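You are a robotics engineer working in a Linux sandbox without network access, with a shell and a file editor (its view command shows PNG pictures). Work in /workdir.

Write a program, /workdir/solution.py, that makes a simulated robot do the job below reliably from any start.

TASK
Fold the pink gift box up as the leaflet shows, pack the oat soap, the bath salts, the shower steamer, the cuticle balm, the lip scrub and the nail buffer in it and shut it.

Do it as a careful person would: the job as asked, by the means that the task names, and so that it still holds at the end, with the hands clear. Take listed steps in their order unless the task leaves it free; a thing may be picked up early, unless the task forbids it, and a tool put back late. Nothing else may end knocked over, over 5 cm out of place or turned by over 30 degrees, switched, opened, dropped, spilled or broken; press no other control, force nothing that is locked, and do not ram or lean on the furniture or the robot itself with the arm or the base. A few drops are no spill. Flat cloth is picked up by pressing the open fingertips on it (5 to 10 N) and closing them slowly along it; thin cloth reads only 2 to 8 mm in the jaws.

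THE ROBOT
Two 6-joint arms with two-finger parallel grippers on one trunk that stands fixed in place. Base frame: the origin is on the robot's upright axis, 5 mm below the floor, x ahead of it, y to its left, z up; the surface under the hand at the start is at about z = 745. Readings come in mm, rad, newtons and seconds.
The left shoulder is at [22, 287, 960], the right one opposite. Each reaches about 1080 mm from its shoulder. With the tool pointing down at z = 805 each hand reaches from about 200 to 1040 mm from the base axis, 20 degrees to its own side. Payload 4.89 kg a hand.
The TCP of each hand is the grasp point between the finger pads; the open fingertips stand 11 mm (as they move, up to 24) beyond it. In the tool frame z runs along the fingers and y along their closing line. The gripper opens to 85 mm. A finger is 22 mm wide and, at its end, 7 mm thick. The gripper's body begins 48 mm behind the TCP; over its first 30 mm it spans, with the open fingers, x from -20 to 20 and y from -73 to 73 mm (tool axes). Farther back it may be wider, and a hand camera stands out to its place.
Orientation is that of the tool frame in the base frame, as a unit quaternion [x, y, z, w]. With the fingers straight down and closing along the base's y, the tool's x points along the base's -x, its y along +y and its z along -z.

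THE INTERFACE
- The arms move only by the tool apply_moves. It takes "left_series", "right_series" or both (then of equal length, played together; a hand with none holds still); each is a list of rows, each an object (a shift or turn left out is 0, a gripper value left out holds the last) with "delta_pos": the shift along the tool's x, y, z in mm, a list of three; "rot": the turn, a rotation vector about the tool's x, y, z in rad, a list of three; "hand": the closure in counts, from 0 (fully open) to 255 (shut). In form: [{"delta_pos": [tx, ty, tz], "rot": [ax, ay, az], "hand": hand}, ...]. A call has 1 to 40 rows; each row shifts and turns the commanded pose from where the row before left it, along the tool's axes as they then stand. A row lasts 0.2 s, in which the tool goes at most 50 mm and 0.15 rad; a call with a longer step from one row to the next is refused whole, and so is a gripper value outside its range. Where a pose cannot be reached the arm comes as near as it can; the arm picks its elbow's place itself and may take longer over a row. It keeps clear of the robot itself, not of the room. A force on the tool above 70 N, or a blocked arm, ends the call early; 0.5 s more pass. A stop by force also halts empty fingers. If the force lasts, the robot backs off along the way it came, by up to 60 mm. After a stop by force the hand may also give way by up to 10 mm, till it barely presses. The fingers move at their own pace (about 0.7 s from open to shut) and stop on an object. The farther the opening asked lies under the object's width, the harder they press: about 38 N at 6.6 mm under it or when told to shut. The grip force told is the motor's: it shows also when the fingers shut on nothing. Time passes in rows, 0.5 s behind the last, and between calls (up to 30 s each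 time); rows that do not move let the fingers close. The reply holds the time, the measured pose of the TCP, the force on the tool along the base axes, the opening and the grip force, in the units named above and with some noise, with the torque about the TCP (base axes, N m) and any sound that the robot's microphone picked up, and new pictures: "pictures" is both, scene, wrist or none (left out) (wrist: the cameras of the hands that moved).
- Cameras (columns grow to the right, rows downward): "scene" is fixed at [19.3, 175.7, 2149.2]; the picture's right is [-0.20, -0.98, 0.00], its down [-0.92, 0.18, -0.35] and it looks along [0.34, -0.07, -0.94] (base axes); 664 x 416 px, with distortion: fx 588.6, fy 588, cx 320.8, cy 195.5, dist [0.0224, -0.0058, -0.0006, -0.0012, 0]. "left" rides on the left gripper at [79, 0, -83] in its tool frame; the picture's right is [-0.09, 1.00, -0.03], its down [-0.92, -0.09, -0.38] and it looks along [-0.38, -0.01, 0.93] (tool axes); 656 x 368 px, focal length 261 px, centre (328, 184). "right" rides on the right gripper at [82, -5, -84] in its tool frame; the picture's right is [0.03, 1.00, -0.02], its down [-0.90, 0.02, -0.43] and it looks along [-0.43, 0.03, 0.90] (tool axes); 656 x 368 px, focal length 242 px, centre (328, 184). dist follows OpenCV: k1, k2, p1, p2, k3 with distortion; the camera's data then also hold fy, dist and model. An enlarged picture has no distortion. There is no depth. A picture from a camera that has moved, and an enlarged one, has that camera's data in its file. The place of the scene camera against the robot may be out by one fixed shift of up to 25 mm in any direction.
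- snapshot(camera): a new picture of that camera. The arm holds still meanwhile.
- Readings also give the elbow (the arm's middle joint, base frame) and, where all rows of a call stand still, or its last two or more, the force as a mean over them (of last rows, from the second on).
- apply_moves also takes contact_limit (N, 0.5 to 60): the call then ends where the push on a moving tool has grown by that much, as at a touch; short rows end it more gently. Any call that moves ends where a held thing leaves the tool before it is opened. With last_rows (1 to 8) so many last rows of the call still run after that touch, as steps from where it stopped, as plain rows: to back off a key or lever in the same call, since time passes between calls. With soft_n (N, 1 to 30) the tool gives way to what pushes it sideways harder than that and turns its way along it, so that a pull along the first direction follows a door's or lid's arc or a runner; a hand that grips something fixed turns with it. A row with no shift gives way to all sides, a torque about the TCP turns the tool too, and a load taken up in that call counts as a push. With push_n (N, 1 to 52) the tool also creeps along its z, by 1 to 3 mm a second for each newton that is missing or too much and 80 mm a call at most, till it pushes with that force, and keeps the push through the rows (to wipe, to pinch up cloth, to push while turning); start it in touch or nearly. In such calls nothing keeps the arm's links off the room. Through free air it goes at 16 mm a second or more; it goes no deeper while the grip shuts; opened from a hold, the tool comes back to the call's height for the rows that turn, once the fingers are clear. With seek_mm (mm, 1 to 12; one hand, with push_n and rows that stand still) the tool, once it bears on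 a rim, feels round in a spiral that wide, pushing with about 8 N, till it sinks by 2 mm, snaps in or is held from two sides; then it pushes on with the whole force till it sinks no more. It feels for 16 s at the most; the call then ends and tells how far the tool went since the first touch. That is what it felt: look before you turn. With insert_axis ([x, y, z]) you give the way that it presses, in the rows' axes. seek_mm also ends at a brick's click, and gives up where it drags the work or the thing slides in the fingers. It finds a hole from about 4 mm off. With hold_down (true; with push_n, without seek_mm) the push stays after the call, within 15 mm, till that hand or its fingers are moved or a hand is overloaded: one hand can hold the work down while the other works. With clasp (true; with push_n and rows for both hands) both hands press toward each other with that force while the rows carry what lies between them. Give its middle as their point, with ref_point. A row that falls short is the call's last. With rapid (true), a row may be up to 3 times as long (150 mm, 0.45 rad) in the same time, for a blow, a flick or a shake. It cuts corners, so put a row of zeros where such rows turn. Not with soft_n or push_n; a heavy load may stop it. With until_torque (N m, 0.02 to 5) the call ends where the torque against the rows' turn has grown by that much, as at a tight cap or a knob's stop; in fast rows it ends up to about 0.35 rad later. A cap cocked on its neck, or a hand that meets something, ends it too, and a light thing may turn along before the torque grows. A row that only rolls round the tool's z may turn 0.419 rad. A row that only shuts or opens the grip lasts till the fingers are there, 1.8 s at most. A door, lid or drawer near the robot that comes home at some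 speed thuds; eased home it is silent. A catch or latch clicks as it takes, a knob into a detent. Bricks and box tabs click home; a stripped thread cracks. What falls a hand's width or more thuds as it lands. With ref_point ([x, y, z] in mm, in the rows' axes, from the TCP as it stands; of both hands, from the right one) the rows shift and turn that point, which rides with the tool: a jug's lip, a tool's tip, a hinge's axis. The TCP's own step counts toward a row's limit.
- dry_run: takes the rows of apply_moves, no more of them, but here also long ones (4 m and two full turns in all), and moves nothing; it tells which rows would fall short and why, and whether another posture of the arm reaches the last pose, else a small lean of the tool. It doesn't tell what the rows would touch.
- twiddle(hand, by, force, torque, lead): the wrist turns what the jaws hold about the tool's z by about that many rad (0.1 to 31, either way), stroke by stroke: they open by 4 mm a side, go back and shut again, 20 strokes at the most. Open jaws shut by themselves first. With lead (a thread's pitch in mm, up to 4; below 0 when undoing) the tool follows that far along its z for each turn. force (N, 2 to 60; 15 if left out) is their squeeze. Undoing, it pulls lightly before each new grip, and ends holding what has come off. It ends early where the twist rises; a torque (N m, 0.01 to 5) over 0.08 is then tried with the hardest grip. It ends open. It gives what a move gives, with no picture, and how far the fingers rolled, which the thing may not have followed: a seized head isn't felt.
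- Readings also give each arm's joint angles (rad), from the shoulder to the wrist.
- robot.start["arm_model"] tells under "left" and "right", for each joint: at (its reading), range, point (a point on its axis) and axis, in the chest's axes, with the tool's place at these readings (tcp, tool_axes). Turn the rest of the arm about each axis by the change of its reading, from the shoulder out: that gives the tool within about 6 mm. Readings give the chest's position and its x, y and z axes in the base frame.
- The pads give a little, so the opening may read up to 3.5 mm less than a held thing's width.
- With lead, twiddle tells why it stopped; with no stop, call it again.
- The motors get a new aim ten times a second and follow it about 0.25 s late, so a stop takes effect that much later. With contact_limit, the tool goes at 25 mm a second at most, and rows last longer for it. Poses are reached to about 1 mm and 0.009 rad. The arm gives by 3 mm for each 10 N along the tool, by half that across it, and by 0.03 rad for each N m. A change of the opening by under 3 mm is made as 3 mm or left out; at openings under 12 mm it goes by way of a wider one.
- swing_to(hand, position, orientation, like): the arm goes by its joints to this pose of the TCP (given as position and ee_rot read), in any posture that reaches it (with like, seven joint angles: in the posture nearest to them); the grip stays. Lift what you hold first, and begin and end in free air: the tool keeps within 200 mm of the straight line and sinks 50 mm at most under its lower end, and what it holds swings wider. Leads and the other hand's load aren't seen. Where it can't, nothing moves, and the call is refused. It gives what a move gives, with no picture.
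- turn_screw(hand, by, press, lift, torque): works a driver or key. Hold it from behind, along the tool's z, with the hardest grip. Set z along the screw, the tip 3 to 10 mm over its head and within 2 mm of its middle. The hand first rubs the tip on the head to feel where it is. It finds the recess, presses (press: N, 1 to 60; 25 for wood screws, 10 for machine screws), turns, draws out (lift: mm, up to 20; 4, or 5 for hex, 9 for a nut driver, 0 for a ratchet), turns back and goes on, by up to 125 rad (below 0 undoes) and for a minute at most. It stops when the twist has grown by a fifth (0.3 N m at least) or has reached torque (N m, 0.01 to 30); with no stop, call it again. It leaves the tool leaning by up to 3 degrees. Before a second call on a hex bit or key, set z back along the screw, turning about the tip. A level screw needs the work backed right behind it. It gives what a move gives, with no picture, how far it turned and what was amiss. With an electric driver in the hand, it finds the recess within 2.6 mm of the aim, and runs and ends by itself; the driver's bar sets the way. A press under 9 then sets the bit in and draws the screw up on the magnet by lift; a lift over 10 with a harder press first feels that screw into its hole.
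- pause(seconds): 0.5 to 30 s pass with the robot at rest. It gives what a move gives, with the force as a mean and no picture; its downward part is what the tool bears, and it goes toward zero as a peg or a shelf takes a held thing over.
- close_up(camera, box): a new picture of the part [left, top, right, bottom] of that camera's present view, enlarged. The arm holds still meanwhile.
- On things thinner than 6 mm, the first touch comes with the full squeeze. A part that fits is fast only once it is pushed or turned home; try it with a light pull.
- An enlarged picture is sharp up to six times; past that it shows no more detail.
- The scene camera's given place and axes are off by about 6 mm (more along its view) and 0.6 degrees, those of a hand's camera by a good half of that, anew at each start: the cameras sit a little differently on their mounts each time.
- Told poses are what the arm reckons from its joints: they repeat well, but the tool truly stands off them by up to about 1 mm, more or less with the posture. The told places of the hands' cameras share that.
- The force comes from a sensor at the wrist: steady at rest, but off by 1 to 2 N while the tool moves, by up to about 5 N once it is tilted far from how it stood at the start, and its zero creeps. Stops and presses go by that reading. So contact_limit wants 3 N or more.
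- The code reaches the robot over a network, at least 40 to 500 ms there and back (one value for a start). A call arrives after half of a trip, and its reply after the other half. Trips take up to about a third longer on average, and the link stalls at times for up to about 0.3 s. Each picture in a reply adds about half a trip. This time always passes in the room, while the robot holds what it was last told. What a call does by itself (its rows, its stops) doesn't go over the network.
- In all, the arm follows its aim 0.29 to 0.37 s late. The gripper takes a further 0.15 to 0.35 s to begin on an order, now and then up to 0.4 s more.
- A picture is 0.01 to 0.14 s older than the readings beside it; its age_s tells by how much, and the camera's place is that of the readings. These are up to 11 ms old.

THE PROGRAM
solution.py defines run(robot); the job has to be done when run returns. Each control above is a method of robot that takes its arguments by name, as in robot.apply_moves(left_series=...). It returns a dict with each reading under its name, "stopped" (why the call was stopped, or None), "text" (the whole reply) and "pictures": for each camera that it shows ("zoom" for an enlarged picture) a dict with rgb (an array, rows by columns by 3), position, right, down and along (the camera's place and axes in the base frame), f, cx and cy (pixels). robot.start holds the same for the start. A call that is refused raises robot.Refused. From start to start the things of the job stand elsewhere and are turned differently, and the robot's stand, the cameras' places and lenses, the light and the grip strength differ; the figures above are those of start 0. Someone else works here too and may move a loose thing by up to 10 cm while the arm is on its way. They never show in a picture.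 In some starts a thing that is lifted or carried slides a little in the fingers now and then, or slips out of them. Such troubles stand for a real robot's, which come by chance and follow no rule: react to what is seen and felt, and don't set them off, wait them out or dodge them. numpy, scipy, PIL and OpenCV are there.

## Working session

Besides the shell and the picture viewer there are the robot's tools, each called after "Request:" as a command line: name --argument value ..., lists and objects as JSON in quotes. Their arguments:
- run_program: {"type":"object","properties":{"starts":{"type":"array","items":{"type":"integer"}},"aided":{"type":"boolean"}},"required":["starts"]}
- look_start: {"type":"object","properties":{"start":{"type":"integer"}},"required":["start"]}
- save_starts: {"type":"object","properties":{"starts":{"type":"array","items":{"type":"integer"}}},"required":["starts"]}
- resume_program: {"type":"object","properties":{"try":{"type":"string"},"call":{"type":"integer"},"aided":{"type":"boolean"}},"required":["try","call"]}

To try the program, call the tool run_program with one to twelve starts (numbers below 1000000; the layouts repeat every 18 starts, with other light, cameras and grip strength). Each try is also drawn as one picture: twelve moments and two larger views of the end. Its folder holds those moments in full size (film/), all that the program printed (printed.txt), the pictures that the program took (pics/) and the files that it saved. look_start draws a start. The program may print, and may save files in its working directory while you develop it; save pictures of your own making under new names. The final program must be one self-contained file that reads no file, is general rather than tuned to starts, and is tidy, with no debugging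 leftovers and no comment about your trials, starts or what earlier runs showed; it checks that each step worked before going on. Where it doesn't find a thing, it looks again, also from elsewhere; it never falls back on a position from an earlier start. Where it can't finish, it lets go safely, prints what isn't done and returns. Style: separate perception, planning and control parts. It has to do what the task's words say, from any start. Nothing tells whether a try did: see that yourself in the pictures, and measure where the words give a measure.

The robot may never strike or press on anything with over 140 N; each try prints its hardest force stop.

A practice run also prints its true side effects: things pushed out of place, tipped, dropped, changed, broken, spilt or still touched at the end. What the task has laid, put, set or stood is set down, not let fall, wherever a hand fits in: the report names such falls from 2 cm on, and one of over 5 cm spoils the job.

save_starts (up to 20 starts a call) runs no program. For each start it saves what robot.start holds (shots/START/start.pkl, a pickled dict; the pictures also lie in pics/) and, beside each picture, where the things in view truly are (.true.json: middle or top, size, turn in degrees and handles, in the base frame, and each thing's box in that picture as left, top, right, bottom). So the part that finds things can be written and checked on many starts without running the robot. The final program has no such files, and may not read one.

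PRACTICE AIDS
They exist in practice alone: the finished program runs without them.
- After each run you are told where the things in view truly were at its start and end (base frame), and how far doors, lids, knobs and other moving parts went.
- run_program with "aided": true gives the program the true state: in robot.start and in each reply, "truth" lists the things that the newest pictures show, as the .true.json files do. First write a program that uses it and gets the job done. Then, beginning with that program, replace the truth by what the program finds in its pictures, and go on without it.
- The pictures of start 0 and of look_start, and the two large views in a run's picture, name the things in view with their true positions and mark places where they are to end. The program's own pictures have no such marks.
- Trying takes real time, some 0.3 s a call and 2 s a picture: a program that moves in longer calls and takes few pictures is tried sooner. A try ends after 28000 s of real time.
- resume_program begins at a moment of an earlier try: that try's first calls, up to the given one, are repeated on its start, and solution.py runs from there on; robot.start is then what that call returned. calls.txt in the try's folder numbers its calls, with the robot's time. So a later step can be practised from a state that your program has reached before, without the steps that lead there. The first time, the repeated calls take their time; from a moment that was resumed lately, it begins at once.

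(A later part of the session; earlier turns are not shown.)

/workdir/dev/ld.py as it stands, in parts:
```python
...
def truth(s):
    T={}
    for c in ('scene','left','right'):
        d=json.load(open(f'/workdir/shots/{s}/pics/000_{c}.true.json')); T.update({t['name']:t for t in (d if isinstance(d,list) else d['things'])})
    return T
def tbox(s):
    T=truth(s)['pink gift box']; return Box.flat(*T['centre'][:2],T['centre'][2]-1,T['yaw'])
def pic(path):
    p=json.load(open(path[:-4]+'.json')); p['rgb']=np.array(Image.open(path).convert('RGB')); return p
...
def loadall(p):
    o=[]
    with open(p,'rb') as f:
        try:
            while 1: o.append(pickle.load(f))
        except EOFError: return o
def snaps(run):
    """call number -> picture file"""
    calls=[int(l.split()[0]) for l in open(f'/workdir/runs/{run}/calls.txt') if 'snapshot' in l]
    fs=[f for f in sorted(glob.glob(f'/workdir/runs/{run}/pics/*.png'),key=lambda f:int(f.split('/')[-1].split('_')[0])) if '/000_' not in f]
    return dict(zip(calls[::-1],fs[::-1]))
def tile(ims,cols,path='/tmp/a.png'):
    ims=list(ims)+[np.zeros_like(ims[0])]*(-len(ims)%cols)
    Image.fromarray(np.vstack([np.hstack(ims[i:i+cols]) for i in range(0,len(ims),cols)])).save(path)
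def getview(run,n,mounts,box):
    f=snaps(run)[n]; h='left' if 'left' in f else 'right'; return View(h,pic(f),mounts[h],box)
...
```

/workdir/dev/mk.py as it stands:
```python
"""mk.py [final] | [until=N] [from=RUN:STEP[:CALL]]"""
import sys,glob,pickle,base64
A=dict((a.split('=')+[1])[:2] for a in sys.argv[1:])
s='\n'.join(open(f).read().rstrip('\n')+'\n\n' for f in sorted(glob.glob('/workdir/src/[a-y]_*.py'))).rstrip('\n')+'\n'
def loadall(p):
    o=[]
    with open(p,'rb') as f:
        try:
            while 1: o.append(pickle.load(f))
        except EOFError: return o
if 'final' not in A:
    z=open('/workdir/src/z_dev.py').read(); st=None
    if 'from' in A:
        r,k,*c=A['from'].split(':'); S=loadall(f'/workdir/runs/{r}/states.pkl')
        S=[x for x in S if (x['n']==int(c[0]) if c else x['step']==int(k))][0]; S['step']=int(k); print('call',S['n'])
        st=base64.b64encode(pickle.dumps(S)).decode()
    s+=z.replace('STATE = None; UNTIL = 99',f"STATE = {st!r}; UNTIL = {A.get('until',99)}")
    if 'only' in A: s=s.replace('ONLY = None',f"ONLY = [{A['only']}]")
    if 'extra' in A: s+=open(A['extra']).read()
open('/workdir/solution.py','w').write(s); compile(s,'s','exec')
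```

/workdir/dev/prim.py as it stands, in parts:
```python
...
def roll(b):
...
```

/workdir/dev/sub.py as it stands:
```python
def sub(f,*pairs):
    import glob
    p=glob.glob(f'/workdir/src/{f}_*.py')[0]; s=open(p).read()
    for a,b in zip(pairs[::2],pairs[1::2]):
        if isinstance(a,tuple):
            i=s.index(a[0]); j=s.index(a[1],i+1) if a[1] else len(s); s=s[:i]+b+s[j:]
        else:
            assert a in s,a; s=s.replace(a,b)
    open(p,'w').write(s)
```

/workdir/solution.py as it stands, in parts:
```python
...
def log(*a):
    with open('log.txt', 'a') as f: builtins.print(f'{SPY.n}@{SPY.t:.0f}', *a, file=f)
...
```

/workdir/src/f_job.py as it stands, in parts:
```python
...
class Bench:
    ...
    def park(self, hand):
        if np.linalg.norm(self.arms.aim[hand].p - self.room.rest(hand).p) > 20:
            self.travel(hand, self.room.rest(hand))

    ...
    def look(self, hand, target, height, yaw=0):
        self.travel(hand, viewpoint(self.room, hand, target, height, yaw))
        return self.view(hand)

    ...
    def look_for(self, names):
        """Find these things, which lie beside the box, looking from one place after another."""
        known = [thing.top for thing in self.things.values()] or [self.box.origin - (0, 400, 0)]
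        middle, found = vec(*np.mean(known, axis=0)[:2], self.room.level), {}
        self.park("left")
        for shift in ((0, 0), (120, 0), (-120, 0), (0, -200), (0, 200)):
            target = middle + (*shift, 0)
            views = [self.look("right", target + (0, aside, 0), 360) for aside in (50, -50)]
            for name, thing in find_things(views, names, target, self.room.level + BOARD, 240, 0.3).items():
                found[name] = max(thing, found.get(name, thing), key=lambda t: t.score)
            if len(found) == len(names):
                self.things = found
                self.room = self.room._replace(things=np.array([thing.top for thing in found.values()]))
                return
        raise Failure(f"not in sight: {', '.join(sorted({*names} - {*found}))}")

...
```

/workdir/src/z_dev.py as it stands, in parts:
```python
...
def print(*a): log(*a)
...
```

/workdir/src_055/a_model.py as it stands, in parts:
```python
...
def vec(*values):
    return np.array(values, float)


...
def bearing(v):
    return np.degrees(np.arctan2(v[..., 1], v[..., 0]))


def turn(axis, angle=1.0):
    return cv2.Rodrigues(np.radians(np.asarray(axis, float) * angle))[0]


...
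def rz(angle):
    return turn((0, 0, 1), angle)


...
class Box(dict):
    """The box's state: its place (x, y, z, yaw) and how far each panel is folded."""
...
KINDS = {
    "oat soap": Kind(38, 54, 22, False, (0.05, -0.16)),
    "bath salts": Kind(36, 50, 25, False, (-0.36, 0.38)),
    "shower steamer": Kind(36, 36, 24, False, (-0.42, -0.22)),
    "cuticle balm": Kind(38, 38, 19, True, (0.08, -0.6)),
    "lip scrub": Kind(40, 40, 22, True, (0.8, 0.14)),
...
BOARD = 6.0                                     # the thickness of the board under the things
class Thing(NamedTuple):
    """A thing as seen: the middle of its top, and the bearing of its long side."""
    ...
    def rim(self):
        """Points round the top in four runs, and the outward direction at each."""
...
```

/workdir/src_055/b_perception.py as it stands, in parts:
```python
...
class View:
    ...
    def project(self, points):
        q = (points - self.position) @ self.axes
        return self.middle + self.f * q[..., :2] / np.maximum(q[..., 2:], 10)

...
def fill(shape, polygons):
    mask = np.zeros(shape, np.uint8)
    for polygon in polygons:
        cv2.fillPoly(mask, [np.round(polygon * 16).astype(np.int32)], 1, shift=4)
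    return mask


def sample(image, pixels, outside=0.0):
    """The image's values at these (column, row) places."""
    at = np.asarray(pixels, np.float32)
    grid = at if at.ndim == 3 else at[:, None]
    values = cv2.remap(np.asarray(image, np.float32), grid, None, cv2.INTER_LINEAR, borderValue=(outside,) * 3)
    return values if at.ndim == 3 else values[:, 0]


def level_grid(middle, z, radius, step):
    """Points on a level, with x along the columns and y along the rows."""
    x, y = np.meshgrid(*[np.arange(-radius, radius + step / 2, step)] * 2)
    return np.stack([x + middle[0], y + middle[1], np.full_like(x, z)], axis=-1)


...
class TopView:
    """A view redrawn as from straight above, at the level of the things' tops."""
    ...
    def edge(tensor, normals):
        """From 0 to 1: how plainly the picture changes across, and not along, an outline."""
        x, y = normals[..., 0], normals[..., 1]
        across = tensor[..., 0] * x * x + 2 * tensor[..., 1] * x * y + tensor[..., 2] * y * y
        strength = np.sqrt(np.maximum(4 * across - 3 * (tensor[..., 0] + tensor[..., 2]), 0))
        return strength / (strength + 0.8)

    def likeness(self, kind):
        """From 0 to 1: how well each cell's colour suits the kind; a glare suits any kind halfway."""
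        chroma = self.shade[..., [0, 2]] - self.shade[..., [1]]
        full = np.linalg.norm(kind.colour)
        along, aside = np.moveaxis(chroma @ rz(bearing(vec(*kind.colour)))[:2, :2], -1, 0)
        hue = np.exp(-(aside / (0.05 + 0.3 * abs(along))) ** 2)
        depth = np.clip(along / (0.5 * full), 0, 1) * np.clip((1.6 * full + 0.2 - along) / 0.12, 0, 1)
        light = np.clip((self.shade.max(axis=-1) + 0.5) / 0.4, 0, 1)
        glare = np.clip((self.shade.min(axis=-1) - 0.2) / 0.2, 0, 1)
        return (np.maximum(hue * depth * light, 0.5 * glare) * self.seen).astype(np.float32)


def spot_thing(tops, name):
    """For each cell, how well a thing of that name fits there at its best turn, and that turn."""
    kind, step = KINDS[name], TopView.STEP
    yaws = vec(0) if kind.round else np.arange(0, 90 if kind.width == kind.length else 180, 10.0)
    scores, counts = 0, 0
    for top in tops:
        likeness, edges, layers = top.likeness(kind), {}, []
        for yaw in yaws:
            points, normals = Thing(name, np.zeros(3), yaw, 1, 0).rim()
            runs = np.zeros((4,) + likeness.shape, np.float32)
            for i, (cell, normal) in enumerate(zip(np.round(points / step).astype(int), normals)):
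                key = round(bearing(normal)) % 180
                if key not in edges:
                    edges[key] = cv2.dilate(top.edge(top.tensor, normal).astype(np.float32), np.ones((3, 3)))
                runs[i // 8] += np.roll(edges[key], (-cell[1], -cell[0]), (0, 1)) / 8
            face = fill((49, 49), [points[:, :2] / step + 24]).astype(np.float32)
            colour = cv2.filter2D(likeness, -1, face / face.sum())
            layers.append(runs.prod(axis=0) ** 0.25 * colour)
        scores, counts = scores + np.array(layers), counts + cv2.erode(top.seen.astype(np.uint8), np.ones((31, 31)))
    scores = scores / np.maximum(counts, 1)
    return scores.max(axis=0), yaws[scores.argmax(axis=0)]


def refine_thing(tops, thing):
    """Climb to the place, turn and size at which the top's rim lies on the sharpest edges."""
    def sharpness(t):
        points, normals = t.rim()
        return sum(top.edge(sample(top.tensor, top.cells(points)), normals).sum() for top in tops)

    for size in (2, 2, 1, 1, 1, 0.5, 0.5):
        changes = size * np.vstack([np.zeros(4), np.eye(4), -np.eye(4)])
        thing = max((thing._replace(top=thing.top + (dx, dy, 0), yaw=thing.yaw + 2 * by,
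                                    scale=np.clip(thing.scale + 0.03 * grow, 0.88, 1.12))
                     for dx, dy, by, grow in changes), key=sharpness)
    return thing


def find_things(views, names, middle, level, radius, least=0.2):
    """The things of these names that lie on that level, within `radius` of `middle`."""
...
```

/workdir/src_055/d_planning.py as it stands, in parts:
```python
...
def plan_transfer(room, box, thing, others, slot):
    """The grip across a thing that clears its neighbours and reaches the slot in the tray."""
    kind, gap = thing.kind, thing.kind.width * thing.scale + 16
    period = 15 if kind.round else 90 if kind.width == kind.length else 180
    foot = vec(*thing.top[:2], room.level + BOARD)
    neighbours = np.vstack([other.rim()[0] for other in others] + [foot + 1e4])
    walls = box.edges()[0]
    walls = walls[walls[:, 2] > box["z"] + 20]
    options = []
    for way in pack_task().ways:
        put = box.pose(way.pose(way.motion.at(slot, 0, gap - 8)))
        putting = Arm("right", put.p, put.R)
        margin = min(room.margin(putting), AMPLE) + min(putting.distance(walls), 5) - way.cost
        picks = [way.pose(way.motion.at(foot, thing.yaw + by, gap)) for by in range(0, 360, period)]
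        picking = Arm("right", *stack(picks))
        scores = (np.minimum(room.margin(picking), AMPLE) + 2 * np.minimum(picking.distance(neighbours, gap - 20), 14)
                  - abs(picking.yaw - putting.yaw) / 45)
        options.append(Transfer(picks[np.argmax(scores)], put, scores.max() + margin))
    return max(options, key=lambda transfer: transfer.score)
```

```bash
cd /workdir && cat dev/ld.py; ls runs/064_start101 runs/064_start101/pics | head -50
```

```text
import pickle,json,glob,time,sys
from PIL import Image
for f in sorted(glob.glob('/workdir/src/[a-y]_*.py')): exec(compile(open(f).read(),f,'exec'))
np.set_printoptions(suppress=True,precision=1,linewidth=200)
def start(s): return pickle.load(open(f'/workdir/shots/{s}/start.pkl','rb'))
def truth(s):
    T={}
    for c in ('scene','left','right'):
        d=json.load(open(f'/workdir/shots/{s}/pics/000_{c}.true.json')); T.update({t['name']:t for t in (d if isinstance(d,list) else d['things'])})
    return T
def tbox(s):
    T=truth(s)['pink gift box']; return Box.flat(*T['centre'][:2],T['centre'][2]-1,T['yaw'])
def pic(path):
    p=json.load(open(path[:-4]+'.json')); p['rgb']=np.array(Image.open(path).convert('RGB')); return p
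def overlay(v,box,k=2):
    im=cv2.resize(v.rgb.astype(np.uint8),None,fx=k,fy=k,interpolation=cv2.INTER_CUBIC)
    for q in v.project(box.edges()[0]):
        if abs(q).max()<2000: cv2.circle(im,tuple(np.round((q+.5)*k-.5).astype(int).tolist()),1,(0,0,255),-1)
    return im
def loadall(p):
    o=[]
    with open(p,'rb') as f:
        try:
            while 1: o.append(pickle.load(f))
        except EOFError: return o
def snaps(run):
    """call number -> picture file"""
    calls=[int(l.split()[0]) for l in open(f'/workdir/runs/{run}/calls.txt') if 'snapshot' in l]
    fs=[f for f in sorted(glob.glob(f'/workdir/runs/{run}/pics/*.png'),key=lambda f:int(f.split('/')[-1].split('_')[0])) if '/000_' not in f]
    return dict(zip(calls[::-1],fs[::-1]))
def tile(ims,cols,path='/tmp/a.png'):
    ims=list(ims)+[np.zeros_like(ims[0])]*(-len(ims)%cols)
    Image.fromarray(np.vstack([np.hstack(ims[i:i+cols]) for i in range(0,len(ims),cols)])).save(path)
def getview(run,n,mounts,box):
    f=snaps(run)[n]; h='left' if 'left' in f else 'right'; return View(h,pic(f),mounts[h],box)
def marks(v,box,k=1.5):
    im=cv2.resize(v.rgb.astype(np.uint8),None,fx=k,fy=k,interpolation=cv2.INTER_CUBIC)
    cs,_=cv2.findContours(cv2.resize(v.silhouette(box.faces()),None,fx=k,fy=k),cv2.RETR_LIST,cv2.CHAIN_APPROX_NONE); cv2.drawContours(im,cs,-1,(0,0,255),1)
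    for q in match_outline(v,box,4).pixels: cv2.circle(im,tuple(np.round((q+.5)*k-.5).astype(int).tolist()),2,(0,255,0),-1)
    return im
def evid(v,k=1.5): return cv2.resize(np.dstack([(v.evidence*110+128).astype(np.uint8)]*3),None,fx=k,fy=k)
runs/064_start101:
calls.txt
film
film.png
log.txt
pics
printed.txt
solution.py
states.pkl
trace.txt

runs/064_start101/pics:
000_left.json
000_left.png
000_right.json
000_right.png
000_scene.json
000_scene.png
005_left.json
005_left.png
013_left.json
013_left.png
016_left.json
016_left.png
018_left.json
018_left.png
022_right.json
022_right.png
025_right.json
025_right.png
027_right.json
027_right.png
030_right.json
030_right.png
032_right.json
032_right.png
035_right.json
035_right.png
037_right.json
037_right.png
```

```bash
cd /workdir && cat > /tmp/t.py <<'E'
exec(open('/workdir/dev/ld.py').read())
ims=[]
for r,ns in (('064_start101',(23,25)),('064_start108',(23,25)),('064_start106',(27,29)),('064_start112',(23,25))):
    S=snaps(r)
    for n in ns: ims.append(pic(S[n])['rgb'])
tile(ims,2)
E
python3 /tmp/t.py
```

```text
(no output)
```

View /tmp/a.png

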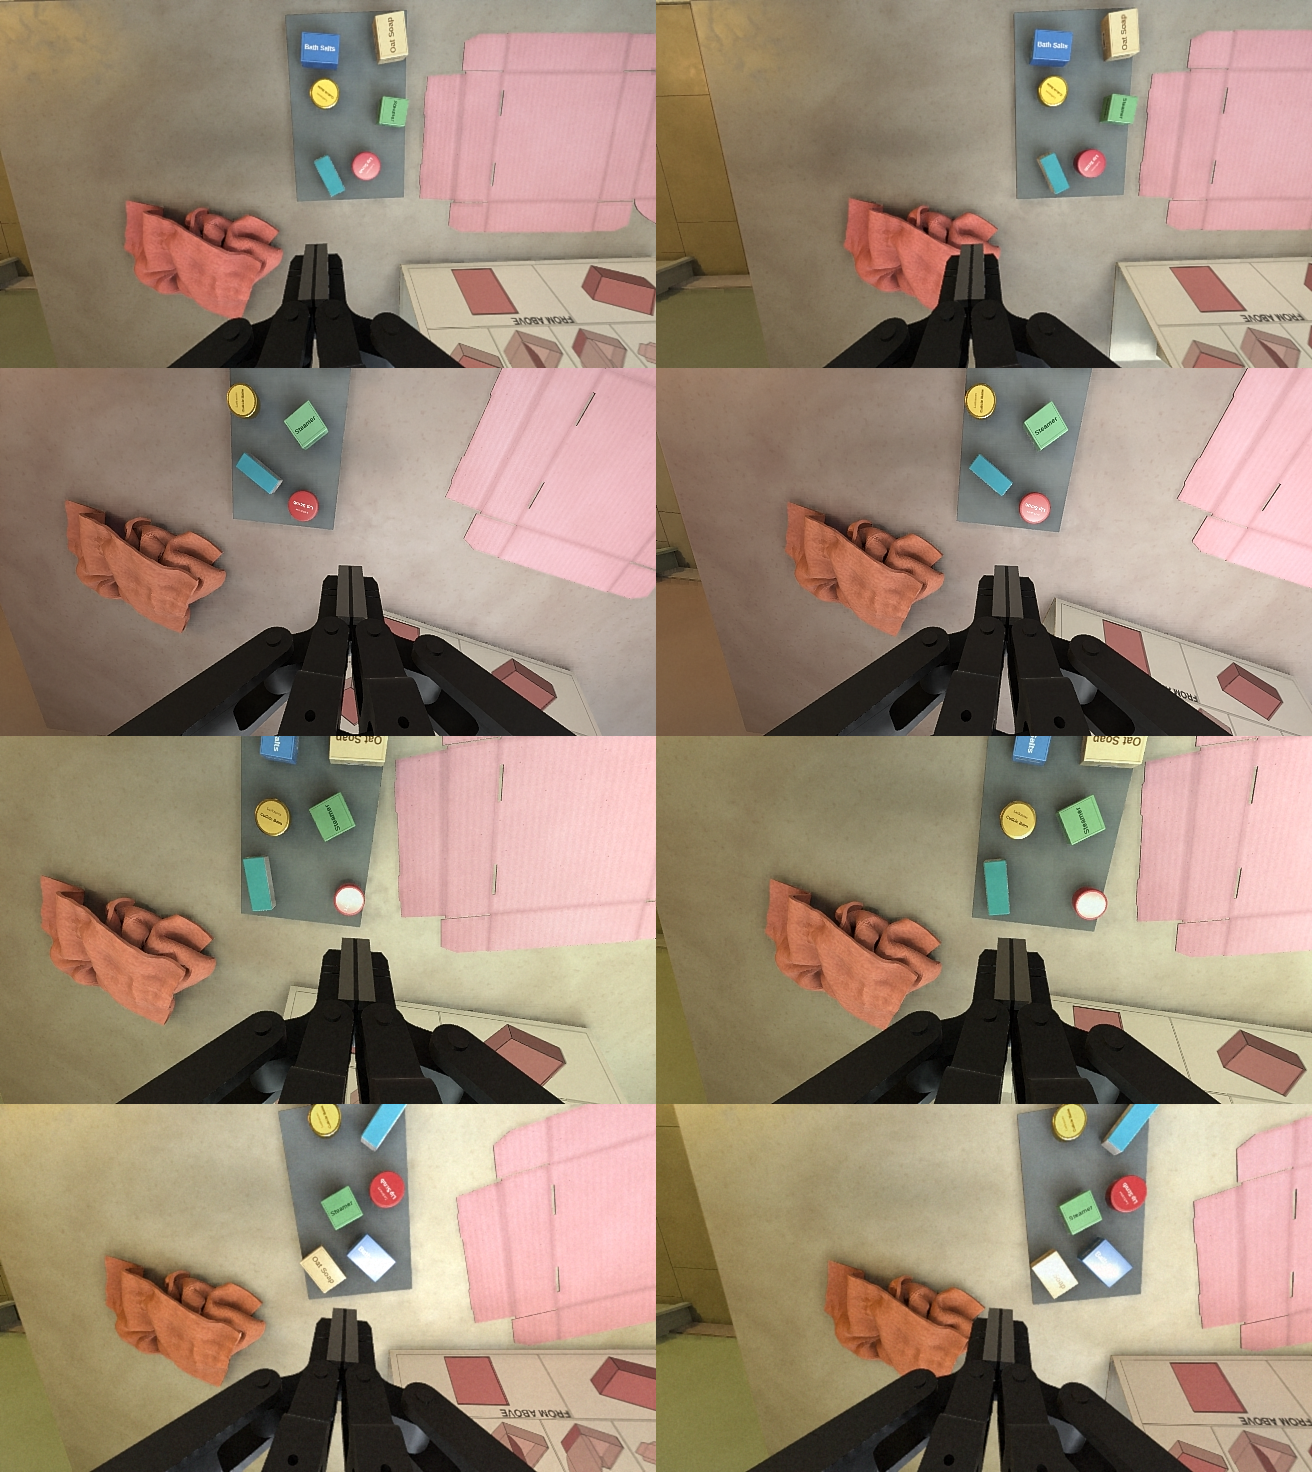

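```bash
cd /workdir && cat > /tmp/t.py <<'E'
exec(open('/workdir/dev/ld.py').read())
for s in range(18):
    T=truth(s); b=tbox(s)
    P=np.array([T[k]['centre'] for k in KINDS if k in T])-b.origin
    o=[k for k in T if 'towel' in k or 'cloth' in k]
    print(s,len(P),P.min(0)[:2],P.max(0)[:2],[ (k,(vec(*T[k]['centre'])-b.origin)[:2]) for k in o], [k for k in T if k not in KINDS and 'box' not in k and k not in o])
print(truth(0)['oat soap'])
E
python3 /tmp/t.py; ls shots
```

```text
0 6 [-156. -482.] [  48. -373.] [('coral towel', array([ 158., -652.]))] []
1 6 [ -69. -403.] [ 121. -283.] [] []
2 6 [ -77. -361.] [ 127. -259.] [] ['gift board']
3 6 [-140. -484.] [ -25. -310.] [] []
4 6 [ -94. -387.] [  82. -308.] [('coral towel', array([ 185., -582.]))] []
5 6 [   1. -498.] [ 120. -277.] [] []
6 6 [ -62. -360.] [  91. -268.] [('coral towel', array([ 174., -545.]))] []
7 6 [ -24. -438.] [  58. -239.] [('coral towel', array([ 249., -553.]))] ['gift board']
8 6 [-121. -451.] [  49. -272.] [('coral towel', array([ 179., -562.]))] []
9 6 [ -84. -393.] [ 100. -280.] [] ['gift board']
10 6 [  33. -382.] [ 212. -275.] [] []
11 6 [-142. -348.] [  40. -250.] [('coral towel', array([ 169., -537.]))] ['gift board']
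12 6 [ -28. -274.] [ 153. -188.] [] ['gift board']
13 6 [-155. -520.] [ -63. -316.] [] ['gift board']
14 6 [ -87. -354.] [ 117. -249.] [('coral towel', array([ 238., -545.]))] []
15 5 [ -28. -378.] [ 146. -283.] [('coral towel', array([ 251., -568.]))] ['gift board']
16 6 [ -80. -361.] [  93. -250.] [('coral towel', array([ 192., -549.]))] []
17 6 [ -37. -482.] [  63. -260.] [('coral towel', array([ 212., -581.]))] []
{'name': 'oat soap', 'centre': [367.0, -134.0, 761.0], 'size': [37.0, 52.0, 21.0], 'yaw': 87.0, 'tilt': 0, 'foot_top_z': [751.0, 772.0]}
0
1
10
1013
11
12
13
14
15
16
17
18
19
2
25
3
31
4
43
49
5
50007
6
7
8
9
```

Request:
save_starts --starts '[100,101,104,105,106,107,108,109,111,112]'

```text
shots/100: start.pkl, pics/000_scene.true.json, pics/000_right.true.json, pics/000_left.true.json
shots/101: start.pkl, pics/000_scene.true.json, pics/000_right.true.json, pics/000_left.true.json
shots/104: start.pkl, pics/000_scene.true.json, pics/000_right.true.json, pics/000_left.true.json
shots/105: start.pkl, pics/000_scene.true.json, pics/000_right.true.json, pics/000_left.true.json
shots/106: start.pkl, pics/000_scene.true.json, pics/000_right.true.json, pics/000_left.true.json
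shots/107: start.pkl, pics/000_scene.true.json, pics/000_right.true.json, pics/000_left.true.json
shots/108: start.pkl, pics/000_scene.true.json, pics/000_right.true.json, pics/000_left.true.json
shots/109: start.pkl, pics/000_scene.true.json, pics/000_right.true.json, pics/000_left.true.json
shots/111: start.pkl, pics/000_scene.true.json, pics/000_right.true.json, pics/000_left.true.json
shots/112: start.pkl, pics/000_scene.true.json, pics/000_right.true.json, pics/000_left.true.json
```

```bash
cd /workdir && cp -r src src_064 && cat > /tmp/e.py <<'E'
exec(open('dev/sub.py').read())
sub('d',"walls = walls[walls[:, 2] > box[\"z\"] + 20]","walls = np.vstack([walls[walls[:, 2] > box[\"z\"] + 20], foot + 1e4])")
sub('b',("    def likeness(self, kind):","def refine_thing"),'''    def likeness(self, kind):
        """From 0 to 1: how well each cell's colour suits the kind."""
        chroma = self.shade[..., [0, 2]] - self.shade[..., [1]]
        full = np.linalg.norm(kind.colour)
        along, aside = np.moveaxis(chroma @ rz(bearing(vec(*kind.colour)))[:2, :2], -1, 0)
        hue = np.exp(-(aside / (0.05 + 0.3 * abs(along))) ** 2)
        depth = np.clip(along / (0.5 * full), 0, 1) * np.clip((1.6 * full + 0.2 - along) / 0.12, 0, 1)
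        light = np.clip((self.shade.max(axis=-1) + 0.5) / 0.4, 0, 1)
        return (hue * depth * light * self.seen).astype(np.float32)

    def glare(self):
        return np.clip((self.shade.min(axis=-1) - 0.2) / 0.2, 0, 1)


def spot_thing(tops, name):
    """For each cell, how well a thing of that name fits there at its best turn, and that turn.

    Its top has sharp edges all round and the right colour or a glare, and that colour ends there.
    """
    def patch(outline):
        return fill((65, 65), [outline[:, :2] / step + 32]).astype(np.float32)

    def mean_over(image, kernel):
        return cv2.filter2D(image, -1, kernel / kernel.sum())

    kind, step = KINDS[name], TopView.STEP
    yaws = vec(0) if kind.round else np.arange(0, 90 if kind.width == kind.length else 180, 10.0)
    scores, counts = 0, 0
    for top in tops:
        likeness, edges, layers = top.likeness(kind), {}, []
        for yaw in yaws:
            points, normals = Thing(name, np.zeros(3), yaw, 1, 0).rim()
            runs = np.zeros((4,) + likeness.shape, np.float32)
            for i, (cell, normal) in enumerate(zip(np.round(points / step).astype(int), normals)):
                key = round(bearing(normal)) % 180
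                if key not in edges:
                    edges[key] = cv2.dilate(top.edge(top.tensor, normal).astype(np.float32), np.ones((3, 3)))
                runs[i // 8] += np.roll(edges[key], (-cell[1], -cell[0]), (0, 1)) / 8
            colour = mean_over(np.maximum(likeness, 0.5 * top.glare()), patch(points))
            around = mean_over(likeness, patch(points + 14 * normals) - patch(points + 6 * normals))
            layers.append(runs.prod(axis=0) ** 0.25 * colour * np.clip(1.2 - 2 * around, 0, 1))
        whole = cv2.erode(top.seen.astype(np.uint8), np.ones((31, 31)))
        scores, counts = scores + np.array(layers) * whole, counts + whole
    scores = scores / np.maximum(counts, 1)
    return scores.max(axis=0), yaws[scores.argmax(axis=0)]


''')
E
python3 /tmp/e.py; cat > dev/things_eval.py <<'E'
exec(open('/workdir/dev/ld.py').read())
for s in map(int,sys.argv[1:]):
    r=f'064_start{s}'; st=loadall(f'runs/{r}/states.pkl')[-1]; box=Box(st['box']); T=truth(s)
    S=[n for n in sorted(snaps(r)) if n>=23]
    for a,b in zip(S[::2],S[1::2]):
        views=[getview(r,n,st['mounts'],box) for n in (a,b)]
        t=time.time()
        F=find_things(views,list(KINDS),box.origin+(40,-400,0),box['z']+BOARD,330,0.1)
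        print(s,a,' '.join(f"{k.split()[1]}:{t.score:.2f}"+(f"{e.round().astype(int).tolist()}" if k in T and abs(e:=t.top[:2]-T[k]['centre'][:2]).max()>3.5 else '') for k,t in F.items()),f'{time.time()-t:.1f}s')
E
(python3 dev/things_eval.py 100 101 104 105 106 > /tmp/o1 & python3 dev/things_eval.py 107 108 109 111 112 > /tmp/o2; wait); cat /tmp/o1 /tmp/o2
```

```text
100 23 soap:0.53 scrub:0.53 steamer:0.45 balm:0.45 salts:0.37 buffer:0.33 4.2s
100 27 scrub:0.70 steamer:0.64 buffer:0.63 balm:0.57 salts:0.47 soap:0.16[17, 5] 4.3s
100 31 scrub:0.74 buffer:0.67 4.2s
100 35 steamer:0.60 soap:0.51 balm:0.49 salts:0.41 buffer:0.28 scrub:0.25 4.3s
101 23 balm:0.67 steamer:0.58 buffer:0.47 scrub:0.43 soap:0.42 salts:0.16[39, 93] 4.2s
101 27 balm:0.70 steamer:0.60 buffer:0.48 soap:0.43 scrub:0.41 salts:0.16[40, 101] 4.2s
104 23 soap:0.72 balm:0.66 scrub:0.60 buffer:0.56 steamer:0.41 salts:0.36 4.4s
104 27 soap:0.74 balm:0.65 scrub:0.57 buffer:0.56 steamer:0.45 salts:0.36 4.4s
105 23 steamer:0.71 soap:0.48 balm:0.46 scrub:0.34 buffer:0.28 salts:0.13[23, 84] 4.5s
105 27 steamer:0.73 balm:0.56 buffer:0.53 scrub:0.36 soap:0.28[8, 5] salts:0.13[29, 33] 4.5s
106 23 balm:0.74 steamer:0.74 buffer:0.54 scrub:0.47 soap:0.18[16, 0] salts:0.14[24, -4] 4.4s
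106 27 steamer:0.75 balm:0.74 buffer:0.57 scrub:0.35 salts:0.14[59, 92] 4.4s
106 31 scrub:0.59 buffer:0.55 4.4s
106 35 balm:0.56 steamer:0.42 soap:0.39 buffer:0.29 salts:0.19[342, -22] scrub:0.19[49, -273] 4.5s
107 23 steamer:0.60 salts:0.58 scrub:0.49 buffer:0.48 soap:0.38 balm:0.19 4.4s
107 27 buffer:0.54 balm:0.39 salts:0.24[19, -1] 4.1s
107 31 steamer:0.65 salts:0.58 soap:0.56 buffer:0.51 scrub:0.50 balm:0.26 4.2s
107 35 buffer:0.54 balm:0.40 salts:0.16[21, -4] scrub:0.11[298, 92] 4.2s
108 23 steamer:0.77 buffer:0.62 balm:0.60 scrub:0.55 4.2s
108 27 scrub:0.67 4.2s
108 31 steamer:0.62 balm:0.58 salts:0.54 scrub:0.36 buffer:0.36 soap:0.33 4.4s
108 35 steamer:0.78 buffer:0.61 balm:0.61 scrub:0.49 salts:0.23[15, 10] soap:0.11[8, 0] 4.4s
108 39 scrub:0.66 buffer:0.64 4.5s
108 43 balm:0.40 steamer:0.39 salts:0.32 soap:0.23 buffer:0.19 4.5s
109 23 soap:0.67 balm:0.66 buffer:0.63 steamer:0.58 scrub:0.57 salts:0.49 4.4s
109 27 balm:0.74 buffer:0.69 soap:0.68 steamer:0.60 salts:0.47 scrub:0.44 4.5s
111 23 steamer:0.72 balm:0.68 buffer:0.67 scrub:0.65 salts:0.47 4.5s
111 27 scrub:0.14[178, -69] salts:0.10[87, 159] 4.5s
111 31 balm:0.69 buffer:0.65 steamer:0.55 soap:0.50 scrub:0.48 salts:0.33 4.2s
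111 35 soap:0.72 buffer:0.71 balm:0.70 steamer:0.70 scrub:0.58 salts:0.48 4.1s
112 23 scrub:0.64 steamer:0.61 soap:0.25 salts:0.15 buffer:0.14[14, -9] 4.1s
112 27 soap:0.56 salts:0.12 4.1s
112 31 buffer:0.47 balm:0.47 steamer:0.39 salts:0.18 scrub:0.18 soap:0.11 4.1s
112 35 scrub:0.62 steamer:0.59 balm:0.43[4, 1] soap:0.35 buffer:0.28[4, -2] salts:0.21 4.1s
```

```bash
cd /workdir && cat > /tmp/t.py <<'E'
exec(open('/workdir/dev/ld.py').read())
np.set_printoptions(precision=2)
for s in (100,101,104,105,106,107,108,109,111,112):
    r=f'064_start{s}'; st=loadall(f'runs/{r}/states.pkl')[-1]; box=Box(st['box']); T=truth(s)
    v=getview(r,23,st['mounts'],box)
    def ch(p,rad):
        g=level_grid(p,p[2],rad,2).reshape(-1,3); c=np.log(sample(v.rgb/v.table,v.project(g))+.04); c=np.median(c,axis=0); return np.r_[c[[0,2]]-c[1],c.max()]
    o={k.split()[1]:ch(vec(*T[k]['centre'][:2],T[k]['foot_top_z'][1]),8) for k in ('bath salts','nail buffer','lip scrub','oat soap') if k in T}
    P=np.mean([T[k]['centre'] for k in KINDS if k in T],axis=0); o['board']=ch(P,50)
    if 'coral towel' in T: o['towel']=ch(vec(*T['coral towel']['centre']),40)
    o['box']=ch(box.origin-(0,100,0),30)
    print(s,' '.join(f'{k}{x}' for k,x in o.items()))
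E
python3 /tmp/t.py | tr -s ' '
```

```text
100 salts[-0.31 0.48 0.5 ] buffer[ 0.06 -0.08 -1.69] scrub[0.5 0.18 0.43] soap[ 0.06 -0.05 0.53] board[-0.09 0.12 -0.19] box[0.26 0.21 0.43]
101 salts[-0.49 0.53 0.59] buffer[-0.78 0.22 0.51] scrub[0.27 0.17 0.51] soap[-0.03 -0.06 0.53] board[-0.14 0.13 0.1 ] towel[0.49 0.01 0.37] box[0.18 0.19 0.46]
104 salts[-0.36 0.43 0.52] buffer[-0.6 0.24 0.38] scrub[0.53 0.04 0.39] soap[ 0.01 -0.09 0.53] board[-0.07 0.1 -0.03] towel[ 0.36 -0.14 0.18] box[0.18 0.14 0.46]
105 salts[-0.38 0.39 0.4 ] buffer[-0.12 0.1 -0.48] scrub[0.3 0.2 0.47] soap[-0.01 -0.05 0.43] board[-0.11 0.11 -0.07] towel[ 0.52 -0.09 0.25] box[0.23 0.21 0.44]
106 salts[-0.5 0.47 0.59] buffer[-0.74 0.12 0.31] scrub[-0.06 0.21 0.76] soap[-0.04 -0.06 0.52] board[-0.13 0.08 -0.04] towel[ 0.42 -0.07 0.33] box[0.14 0.21 0.56]
107 salts[-0.35 0.37 0.15] buffer[-0.66 0.21 0.39] scrub[ 0.62 -0.01 0.23] soap[ 0.01 -0.13 0.09] board[-0.13 0.08 -0.15] towel[ 0.38 -0.18 0.08] box[0.09 0.14 0.3 ]
108 salts[ 0. 0. -3.22] buffer[-0.75 0.15 0.09] scrub[0.56 0.06 0.15] soap[ 0. 0. -3.22] board[-0.13 0.03 -0.36] towel[ 0.41 -0.21 0.07] box[0.14 0.09 0.34]
109 salts[-0.35 0.48 0.25] buffer[-0.64 0.2 0.21] scrub[0.29 0.02 0.36] soap[ 0.03 -0.1 0.24] board[-0.09 0.09 -0.24] box[0.26 0.16 0.27]
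111 salts[-0.36 0.41 0.23] buffer[-0.67 0.17 0.36] scrub[0.66 0.12 0.14] soap[ 0. 0. -3.22] board[-0.08 0.12 -0.28] towel[ 0.45 -0.07 0.19] box[0.23 0.17 0.44]
112 salts[-0.08 0.24 0.66] buffer[-0.71 0.38 0.57] scrub[0.68 0.23 0.2 ] soap[-0. -0.01 0.29] board[-0.05 0.18 -0.22] towel[ 0.44 -0.2 0.1 ] box[0.18 0.24 0.4 ]
```

```bash
cd /workdir && cat > /tmp/e.py <<'E'
exec(open('dev/sub.py').read())
sub('b','''    def likeness(self, kind):
        """From 0 to 1: how well each cell's colour suits the kind."""''','''    def likeness(self, kind, faint):
        """From 0 to 1: how well each cell's colour suits the kind, counting from that share of its depth."""''',
"depth = np.clip(along / (0.5 * full), 0, 1) *","depth = np.clip((along / full - faint) / (0.5 - faint), 0, 1) *",
"likeness, edges, layers = top.likeness(kind), {}, []","pale, deep = np.maximum(top.likeness(kind, 0), 0.5 * top.glare()), top.likeness(kind, 0.38)\n        edges, layers = {}, []",
"(4,) + likeness.shape","(4,) + pale.shape",
"mean_over(np.maximum(likeness, 0.5 * top.glare()), patch(points))","mean_over(pale, patch(points))",
"around = mean_over(likeness,","around = mean_over(deep,")
E
python3 /tmp/e.py; sed -i 's/,330,0.1)/,330,0.15)/' dev/things_eval.py
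(python3 dev/things_eval.py 100 101 104 105 106 > /tmp/o1 & python3 dev/things_eval.py 107 108 109 111 112 > /tmp/o2; wait); cat /tmp/o1 /tmp/o2 | sed 's/ [0-9.]*s$//; s/:0\./:/g'
```

```text
100 23 salts:56 soap:53 scrub:53 steamer:45 balm:45 buffer:33
100 27 scrub:70 steamer:64 buffer:63 salts:59 balm:57 soap:16[17, 5]
100 31 scrub:74 buffer:67
100 35 steamer:60 salts:58 soap:51 balm:49 buffer:28 scrub:25
101 23 balm:67 buffer:64 steamer:58 scrub:43 soap:42 salts:38
101 27 balm:70 buffer:65 steamer:60 soap:43 scrub:41 salts:38
104 23 salts:74 soap:72 balm:66 buffer:61 scrub:60 steamer:41
104 27 soap:74 salts:74 balm:65 buffer:61 scrub:57 steamer:45
105 23 steamer:71 salts:60 soap:48 balm:46 scrub:34 buffer:32
105 27 steamer:73 balm:56 buffer:55 salts:51 scrub:36 soap:28[8, 5]
106 23 balm:74 steamer:74 buffer:68 scrub:47 salts:27[24, -4] soap:18[16, 0]
106 27 steamer:75 balm:74 buffer:69 scrub:35 salts:19[59, 92] soap:15[157, -313]
106 31 scrub:59 buffer:55
106 35 salts:73 balm:56 steamer:42 soap:39 buffer:31 scrub:19[49, -273]
107 23 salts:68 steamer:60 buffer:59 scrub:49 soap:38 balm:19
107 27 buffer:59 balm:39 salts:24[19, -1]
107 31 salts:66 steamer:65 buffer:59 soap:56 scrub:50 balm:26
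107 35 buffer:61 balm:40 salts:16[21, -4]
108 23 steamer:77 buffer:62 balm:60 scrub:55
108 27 scrub:67
108 31 salts:67 steamer:64 balm:58 buffer:39 scrub:36 soap:33
108 35 steamer:78 buffer:63 balm:61 scrub:49 salts:26[15, 10]
108 39 scrub:66 buffer:64
108 43 salts:68 balm:40 steamer:39 buffer:31 soap:23
109 23 soap:67 balm:66 buffer:63 salts:61 steamer:58 scrub:57
109 27 balm:74 buffer:69 soap:68 steamer:60 salts:58 scrub:44
111 23 steamer:72 buffer:71 balm:68 scrub:65 salts:60
111 27 
111 31 balm:69 buffer:65 steamer:55 salts:52 soap:50 scrub:48
111 35 soap:73 buffer:71 balm:70 steamer:70 salts:62 scrub:58
112 23 scrub:64 steamer:61 salts:33 soap:25
112 27 soap:56 salts:37
112 31 buffer:47 balm:47 steamer:39 salts:34 scrub:18
112 35 scrub:62 steamer:59 balm:43[4, 1] salts:37 soap:35 buffer:28[4, -2]
```

```bash
cd /workdir && cat > /tmp/e.py <<'E'
exec(open('dev/sub.py').read())
sub('f',("        known = [thing.top for thing in self.things.values()]","            for name, thing in find_things"),'''        found = {}
        self.park("left")
        for shift in ((0, 0), (-90, 0), (90, 0), (0, 180), (0, -180)):
            known = [thing.top for thing in (found or self.things).values()] or [self.box.origin - (0, 350, 0)]
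            target = vec(*np.mean(known, axis=0)[:2] + shift, self.room.level)
            views = [self.look("right", target + aside, 380, yaw) for aside, yaw in (((70, 0, 0), 90), ((0, -70, 0), 0))]
''')
E
python3 /tmp/e.py; python3 dev/fake.py 3 | tail -3; python3 dev/mk.py only=0,7
```

```text
3 Flap:l20 Flap:lf20 Fork:r11 Fork:r20 FrontLift:r20 Pinch:l20 Pinch:l20 Roll:r20 Fork:l11 Fork:l20 Pinch:r20 Flap:lf20 Flap:l20 Flap:l20 soap73/0 balm72/0 salts71/0 steamer69/12 buffer72/0 scrub73/0 Shut:l20 4s rows=1676
```

Request:
run_program --starts '[101,108]' --aided true

```text
start 101: the program ran to its end; ended at 227 s after 126 calls; force stops 0; side effects: none; picture: runs/066_start101/film.png
truly, at the start (base frame, mm): pink gift box middle [420.0, 267.0, 734.0], turned -2.0 degrees; oat soap middle [278.0, 14.0, 749.0], turned 98.0 degrees; pink gift box inside top [420.0, 268.0, 735.0], turned -2.0 degrees; bath salts middle [292.0, -81.0, 751.0], turned -6.0 degrees; shower steamer middle [374.0, 17.0, 751.0], turned -8.0 degrees; cuticle balm middle [346.0, -77.0, 748.0], turned -128.0 degrees; lip scrub middle [448.0, -21.0, 749.0], turned -39.0 degrees; nail buffer middle [460.0, -74.0, 750.0], turned 115.0 degrees; pink gift box right back ear middle [546.0, 378.0, 734.0], turned to 0.0 degrees (shut 90.0, open 0.0); pink gift box right lid wing middle [541.0, 495.0, 734.0], turned to 0.0 degrees (shut 90.0, open 0.0); gift box leaflet middle [712.0, 248.0, 866.0], turned -90.0 degrees; coral towel middle [589.0, -270.0, 755.0], its own corners [[549.0, -157.0, 739.0], [510.0, -264.0, 740.0], [489.0, -383.0, 741.0], [581.0, -176.0, 776.0]], 29% lying open; pink gift box lid middle [427.0, 495.0, 734.0], turned to 0.0 degrees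 (shut 90.0, open 0.0); pink gift box back wall middle [424.0, 383.0, 734.0], turned to -0.0 degrees (shut 90.0, open 0.0); pink gift box right side middle [542.0, 263.0, 734.0], turned to 0.0 degrees (shut 90.0, open 0.0); gift board middle [370.0, -43.0, 736.0], turned -90.0 degrees
truly, at the end (base frame, mm): pink gift box middle [421.0, 267.0, 734.0], turned -2.0 degrees; oat soap middle [427.0, 238.0, 746.0], turned 88.0 degrees; pink gift box inside top [421.0, 269.0, 735.0], turned -2.0 degrees; bath salts middle [368.0, 239.0, 748.0], turned -92.0 degrees; shower steamer middle [482.0, 294.0, 747.0], turned -1.0 degrees; cuticle balm middle [479.0, 236.0, 744.0], turned -135.0 degrees; lip scrub middle [438.0, 295.0, 745.0], turned 2.0 degrees; nail buffer middle [379.0, 297.0, 746.0], turned 88.0 degrees; coral towel middle [589.0, -270.0, 755.0], its own corners [[549.0, -157.0, 739.0], [510.0, -264.0, 740.0], [489.0, -383.0, 741.0], [581.0, -176.0, 776.0]], 29% lying open; pink gift box right lid wing middle [541.0, 495.0, 734.0], turned to 0.0 degrees (shut 90.0, open 0.0); pink gift box lid middle [428.0, 495.0, 734.0], turned to -0.0 degrees (shut 90.0, open 0.0); pink gift box right back ear middle [546.0, 379.0, 734.0], turned to 0.0 degrees (shut 90.0, open 0.0); gift board middle [370.0, -43.0, 736.0], turned -90.0 degrees; pink gift box back wall middle [424.0, 383.0, 734.0], turned to 0.0 degrees (shut 90.0, open 0.0)
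truly, parts that move: pink gift box right back ear turns from 90 (shut) to 0 (open) degrees: 0 at the start, 0 to 0 on the way, 0 at the end; pink gift box right lid wing turns from 90 (shut) to 0 (open) degrees: 0 at the start, 0 to 0 on the way, 0 at the end; pink gift box lid turns from 90 (shut) to 0 (open) degrees: 0 at the start, 0 to 0 on the way, -0 at the end; pink gift box back wall turns from 90 (shut) to 0 (open) degrees: -0 at the start, -0 to -0 on the way, 0 at the end; pink gift box right side turns from 90 (shut) to 0 (open) degrees: 0 at the start, 0 to 0 on the way, 0 at the end; pink gift box right front ear turns from 90 (shut) to 0 (open) degrees: -0 at the start, -0 to -0 on the way, 0 at the end; pink gift box front wall turns from 90 (shut) to 0 (open) degrees: -0 at the start, -0 to -0 on the way, 0 at the end; pink gift box left side turns from 90 (shut) to 0 (open) degrees: 0 at the start, 0 to 0 on the way, 0 at the end
[]

start 108: the program ran to its end; ended at 426 s after 180 calls; force stops 0; side effects: none; picture: runs/066_start108/film.png
truly, at the start (base frame, mm): pink gift box middle [510.0, 239.0, 746.0], turned -16.0 degrees; oat soap middle [367.0, -134.0, 761.0], turned 87.0 degrees; pink gift box inside top [511.0, 240.0, 747.0], turned -16.0 degrees; bath salts middle [354.0, -210.0, 763.0], turned 35.0 degrees; shower steamer middle [461.0, -164.0, 763.0], turned 127.0 degrees; cuticle balm middle [434.0, -243.0, 759.0], turned 178.0 degrees; lip scrub middle [558.0, -169.0, 762.0], turned -105.0 degrees; nail buffer middle [518.0, -228.0, 762.0], turned 142.0 degrees; coral towel middle [668.0, -413.0, 766.0], its own corners [[636.0, -297.0, 751.0], [589.0, -402.0, 751.0], [561.0, -520.0, 752.0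], [666.0, -319.0, 787.0]], 29% lying open; pink gift box right side middle [628.0, 206.0, 746.0], turned to 0.0 degrees (shut 90.0, open 0.0); pink gift box right front ear middle [596.0, 94.0, 746.0], turned to -0.0 degrees (shut 90.0, open 0.0); pink gift box right back ear middle [659.0, 316.0, 746.0], turned to 0.0 degrees (shut 90.0, open 0.0); pink gift box front wall middle [479.0, 127.0, 746.0], turned to -0.0 degrees (shut 90.0, open 0.0); gift box leaflet middle [853.0, 51.0, 877.0], turned -107.0 degrees; pink gift box back wall middle [542.0, 350.0, 746.0], turned to -0.0 degrees (shut 90.0, open 0.0); pink gift box wall top middle [471.0, 100.0, 746.0], turned to -0.0 degrees (shut 90.0, open 0.0)
truly, at the end (base frame, mm): pink gift box middle [510.0, 239.0, 746.0], turned -16.0 degrees; oat soap middle [367.0, -134.0, 761.0], turned 87.0 degrees; pink gift box inside top [511.0, 240.0, 747.0], turned -16.0 degrees; bath salts middle [354.0, -210.0, 763.0], turned 35.0 degrees; shower steamer middle [461.0, -164.0, 763.0], turned 127.0 degrees; cuticle balm middle [559.0, 196.0, 756.0], turned 177.0 degrees; lip scrub middle [558.0, -169.0, 762.0], turned -105.0 degrees; nail buffer middle [518.0, -228.0, 762.0], turned 142.0 degrees; gift board middle [451.0, -192.0, 748.0], turned -95.0 degrees; coral towel middle [668.0, -413.0, 766.0], its own corners [[636.0, -297.0, 751.0], [589.0, -402.0, 751.0], [561.0, -520.0, 752.0], [666.0, -319.0, 787.0]], 29% lying open; pink gift box left lid wing middle [464.0, 492.0, 746.0], turned to 0.0 degrees (shut 90.0, open 0.0); pink gift box lid middle [572.0, 458.0, 746.0], turned to -0.0 degrees (shut 90.0, open 0.0); pink gift box left back ear middle [424.0, 383.0, 746.0], turned to 0.0 degrees (shut 90.0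, open 0.0); pink gift box lid flap middle [602.0, 562.0, 746.0], turned to 0.0 degrees (shut 90.0, open 0.0)
truly, parts that move: pink gift box right side turns from 90 (shut) to 0 (open) degrees: 0 at the start, 0 to 0 on the way, 0 at the end; pink gift box right front ear turns from 90 (shut) to 0 (open) degrees: -0 at the start, -0 to -0 on the way, 0 at the end; pink gift box right back ear turns from 90 (shut) to 0 (open) degrees: 0 at the start, 0 to 0 on the way, 0 at the end; pink gift box front wall turns from 90 (shut) to 0 (open) degrees: -0 at the start, -0 to -0 on the way, 0 at the end; pink gift box back wall turns from 90 (shut) to 0 (open) degrees: -0 at the start, -0 to -0 on the way, 0 at the end; pink gift box wall top turns from 90 (shut) to 0 (open) degrees: -0 at the start, -0 to -0 on the way, -0 at the end; pink gift box left lid wing turns from 90 (shut) to 0 (open) degrees: 0 at the start, 0 to 0 on the way, 0 at the end; pink gift box lid turns from 90 (shut) to 0 (open) degrees: 0 at the start, 0 to 0 on the way, -0 at the end
['51@112 setback with the oat soap: it is not where it was\n', '61@136 setback with the oat soap: it is not where it was\n', '71@160 setback with the oat soap: it is not where it was\n', '81@184 setback with the oat soap: it is not where it was\n']
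```

```bash
cd /workdir && head -32 runs/066_start101/log.txt | cut -c1-150; head -18 runs/066_start108/log.txt | cut -c1-150; cat > /tmp/t.py <<'E'
exec(open('/workdir/dev/ld.py').read())
S=snaps('066_start108'); print(list(S)[:20]); S2=snaps('066_start101'); print(list(S2))
tile([pic(S[n])['rgb'] for n in (51,61)]+[pic(S2[n])['rgb'] for n in list(S2)[9:11]],2)
E
python3 /tmp/t.py
```

```text
0@0 STEP 0
4@6 Probe left m20
7@15   touch left -9.4
25@51   things balm:0.70[3,1] buffer:0.65[1,1] steamer:0.61[1,0] soap:0.52[2,-1] scrub:0.51[1,0] salts:0.50[-1,1]
25@51 survey at[420,266,-2] err[0.1,-1.2,0.1] z733.4 [420.0, 267.0, 734.0] {'left': array([ 0. , -0.7,  0.2,  4.2, -1.4,  8.6]), 'right': array([ 0. ,
25@51 done: find the blank and the things
25@51 STEP 7
29@62   things balm:0.70[2,1] buffer:0.65[1,0] steamer:0.62[1,1] soap:0.55[1,0] scrub:0.49[0,0] salts:0.48[-1,1]
31@67   things balm:0.63[0,3]
34@72   touch right -0.4
39@80   confirm 93 0.76 ['err[0.4,-0.9,0.0]']
42@85   touch right -0.8
47@93   things steamer:0.70[0,1]
50@98   touch right -0.8
55@106   confirm 100 0.85 ['err[-0.0,-1.1,0.0]']
58@111   touch right -0.8
63@119   things soap:0.40[0,1]
66@125   touch right -0.3
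71@133   confirm 112 0.85 ['err[-0.3,-0.5,-0.1]']
74@138   touch right -1.1
79@146   things scrub:0.58[0,2]
82@152   touch right -0.2
87@159   confirm 132 0.96 ['err[-0.2,-0.8,-0.1]']
90@164   touch right -0.5
95@172   things buffer:0.52[-1,1]
98@178   touch right -0.4
103@186   confirm 186 0.96 ['err[-0.5,-0.6,-0.1]']
106@191   touch right 0.2
111@199   things salts:0.71[-1,1]
114@205   touch right -0.4
119@213   confirm 174 0.96 ['err[-0.4,-0.7,-0.1]']
122@218   touch right -1.0
0@0 STEP 0
4@7 Probe left m20
7@15   touch left 5.6
25@54   things steamer:0.75[0,0] buffer:0.62[0,0] scrub:0.60[1,0] balm:0.58[3,2] soap:0.51[2,0]
29@65   things salts:0.67[1,1] steamer:0.62[1,0] scrub:0.54[0,0] balm:0.54[2,1] buffer:0.52[0,1] soap:0.30[1,-1]
29@65 survey at[510,237,-16] z744.8 [510.0, 239.0, 746.0] {'left': array([ 0.2, -0.2, -0.3,  3.5,  0.3, -4.5]), 'right': array([-0. , -0.1, -0.2,  0.9
29@65 done: find the blank and the things
29@65 STEP 7
33@76   things steamer:0.77[1,0] buffer:0.65[1,0] salts:0.63[1,1] balm:0.60[3,0] scrub:0.46[1,0] soap:0.36[2,-1]
35@81   things balm:0.64[1,2]
38@88   touch right -0.2
43@97   confirm 83 0.78 ['err[0.1,-1.8,-0.0]']
46@103   touch right -1.1
51@112   things 
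51@112 setback with the oat soap: it is not where it was
54@119 look 225 0.98 at[510,237,-16] err[-0.6,-1.8,-0.1]
59@130   things steamer:0.77[1,0] buffer:0.64[1,1] salts:0.63[1,1] scrub:0.50[0,0] soap:0.41[2,-1]
61@136   things 
[179, 177, 174, 171, 169, 167, 164, 161, 159, 157, 154, 151, 149, 147, 144, 141, 139, 137, 134, 131]
[119, 111, 103, 95, 87, 79, 71, 63, 55, 47, 39, 31, 29, 27, 25, 23, 21, 19, 17, 14, 12, 10, 4]
```

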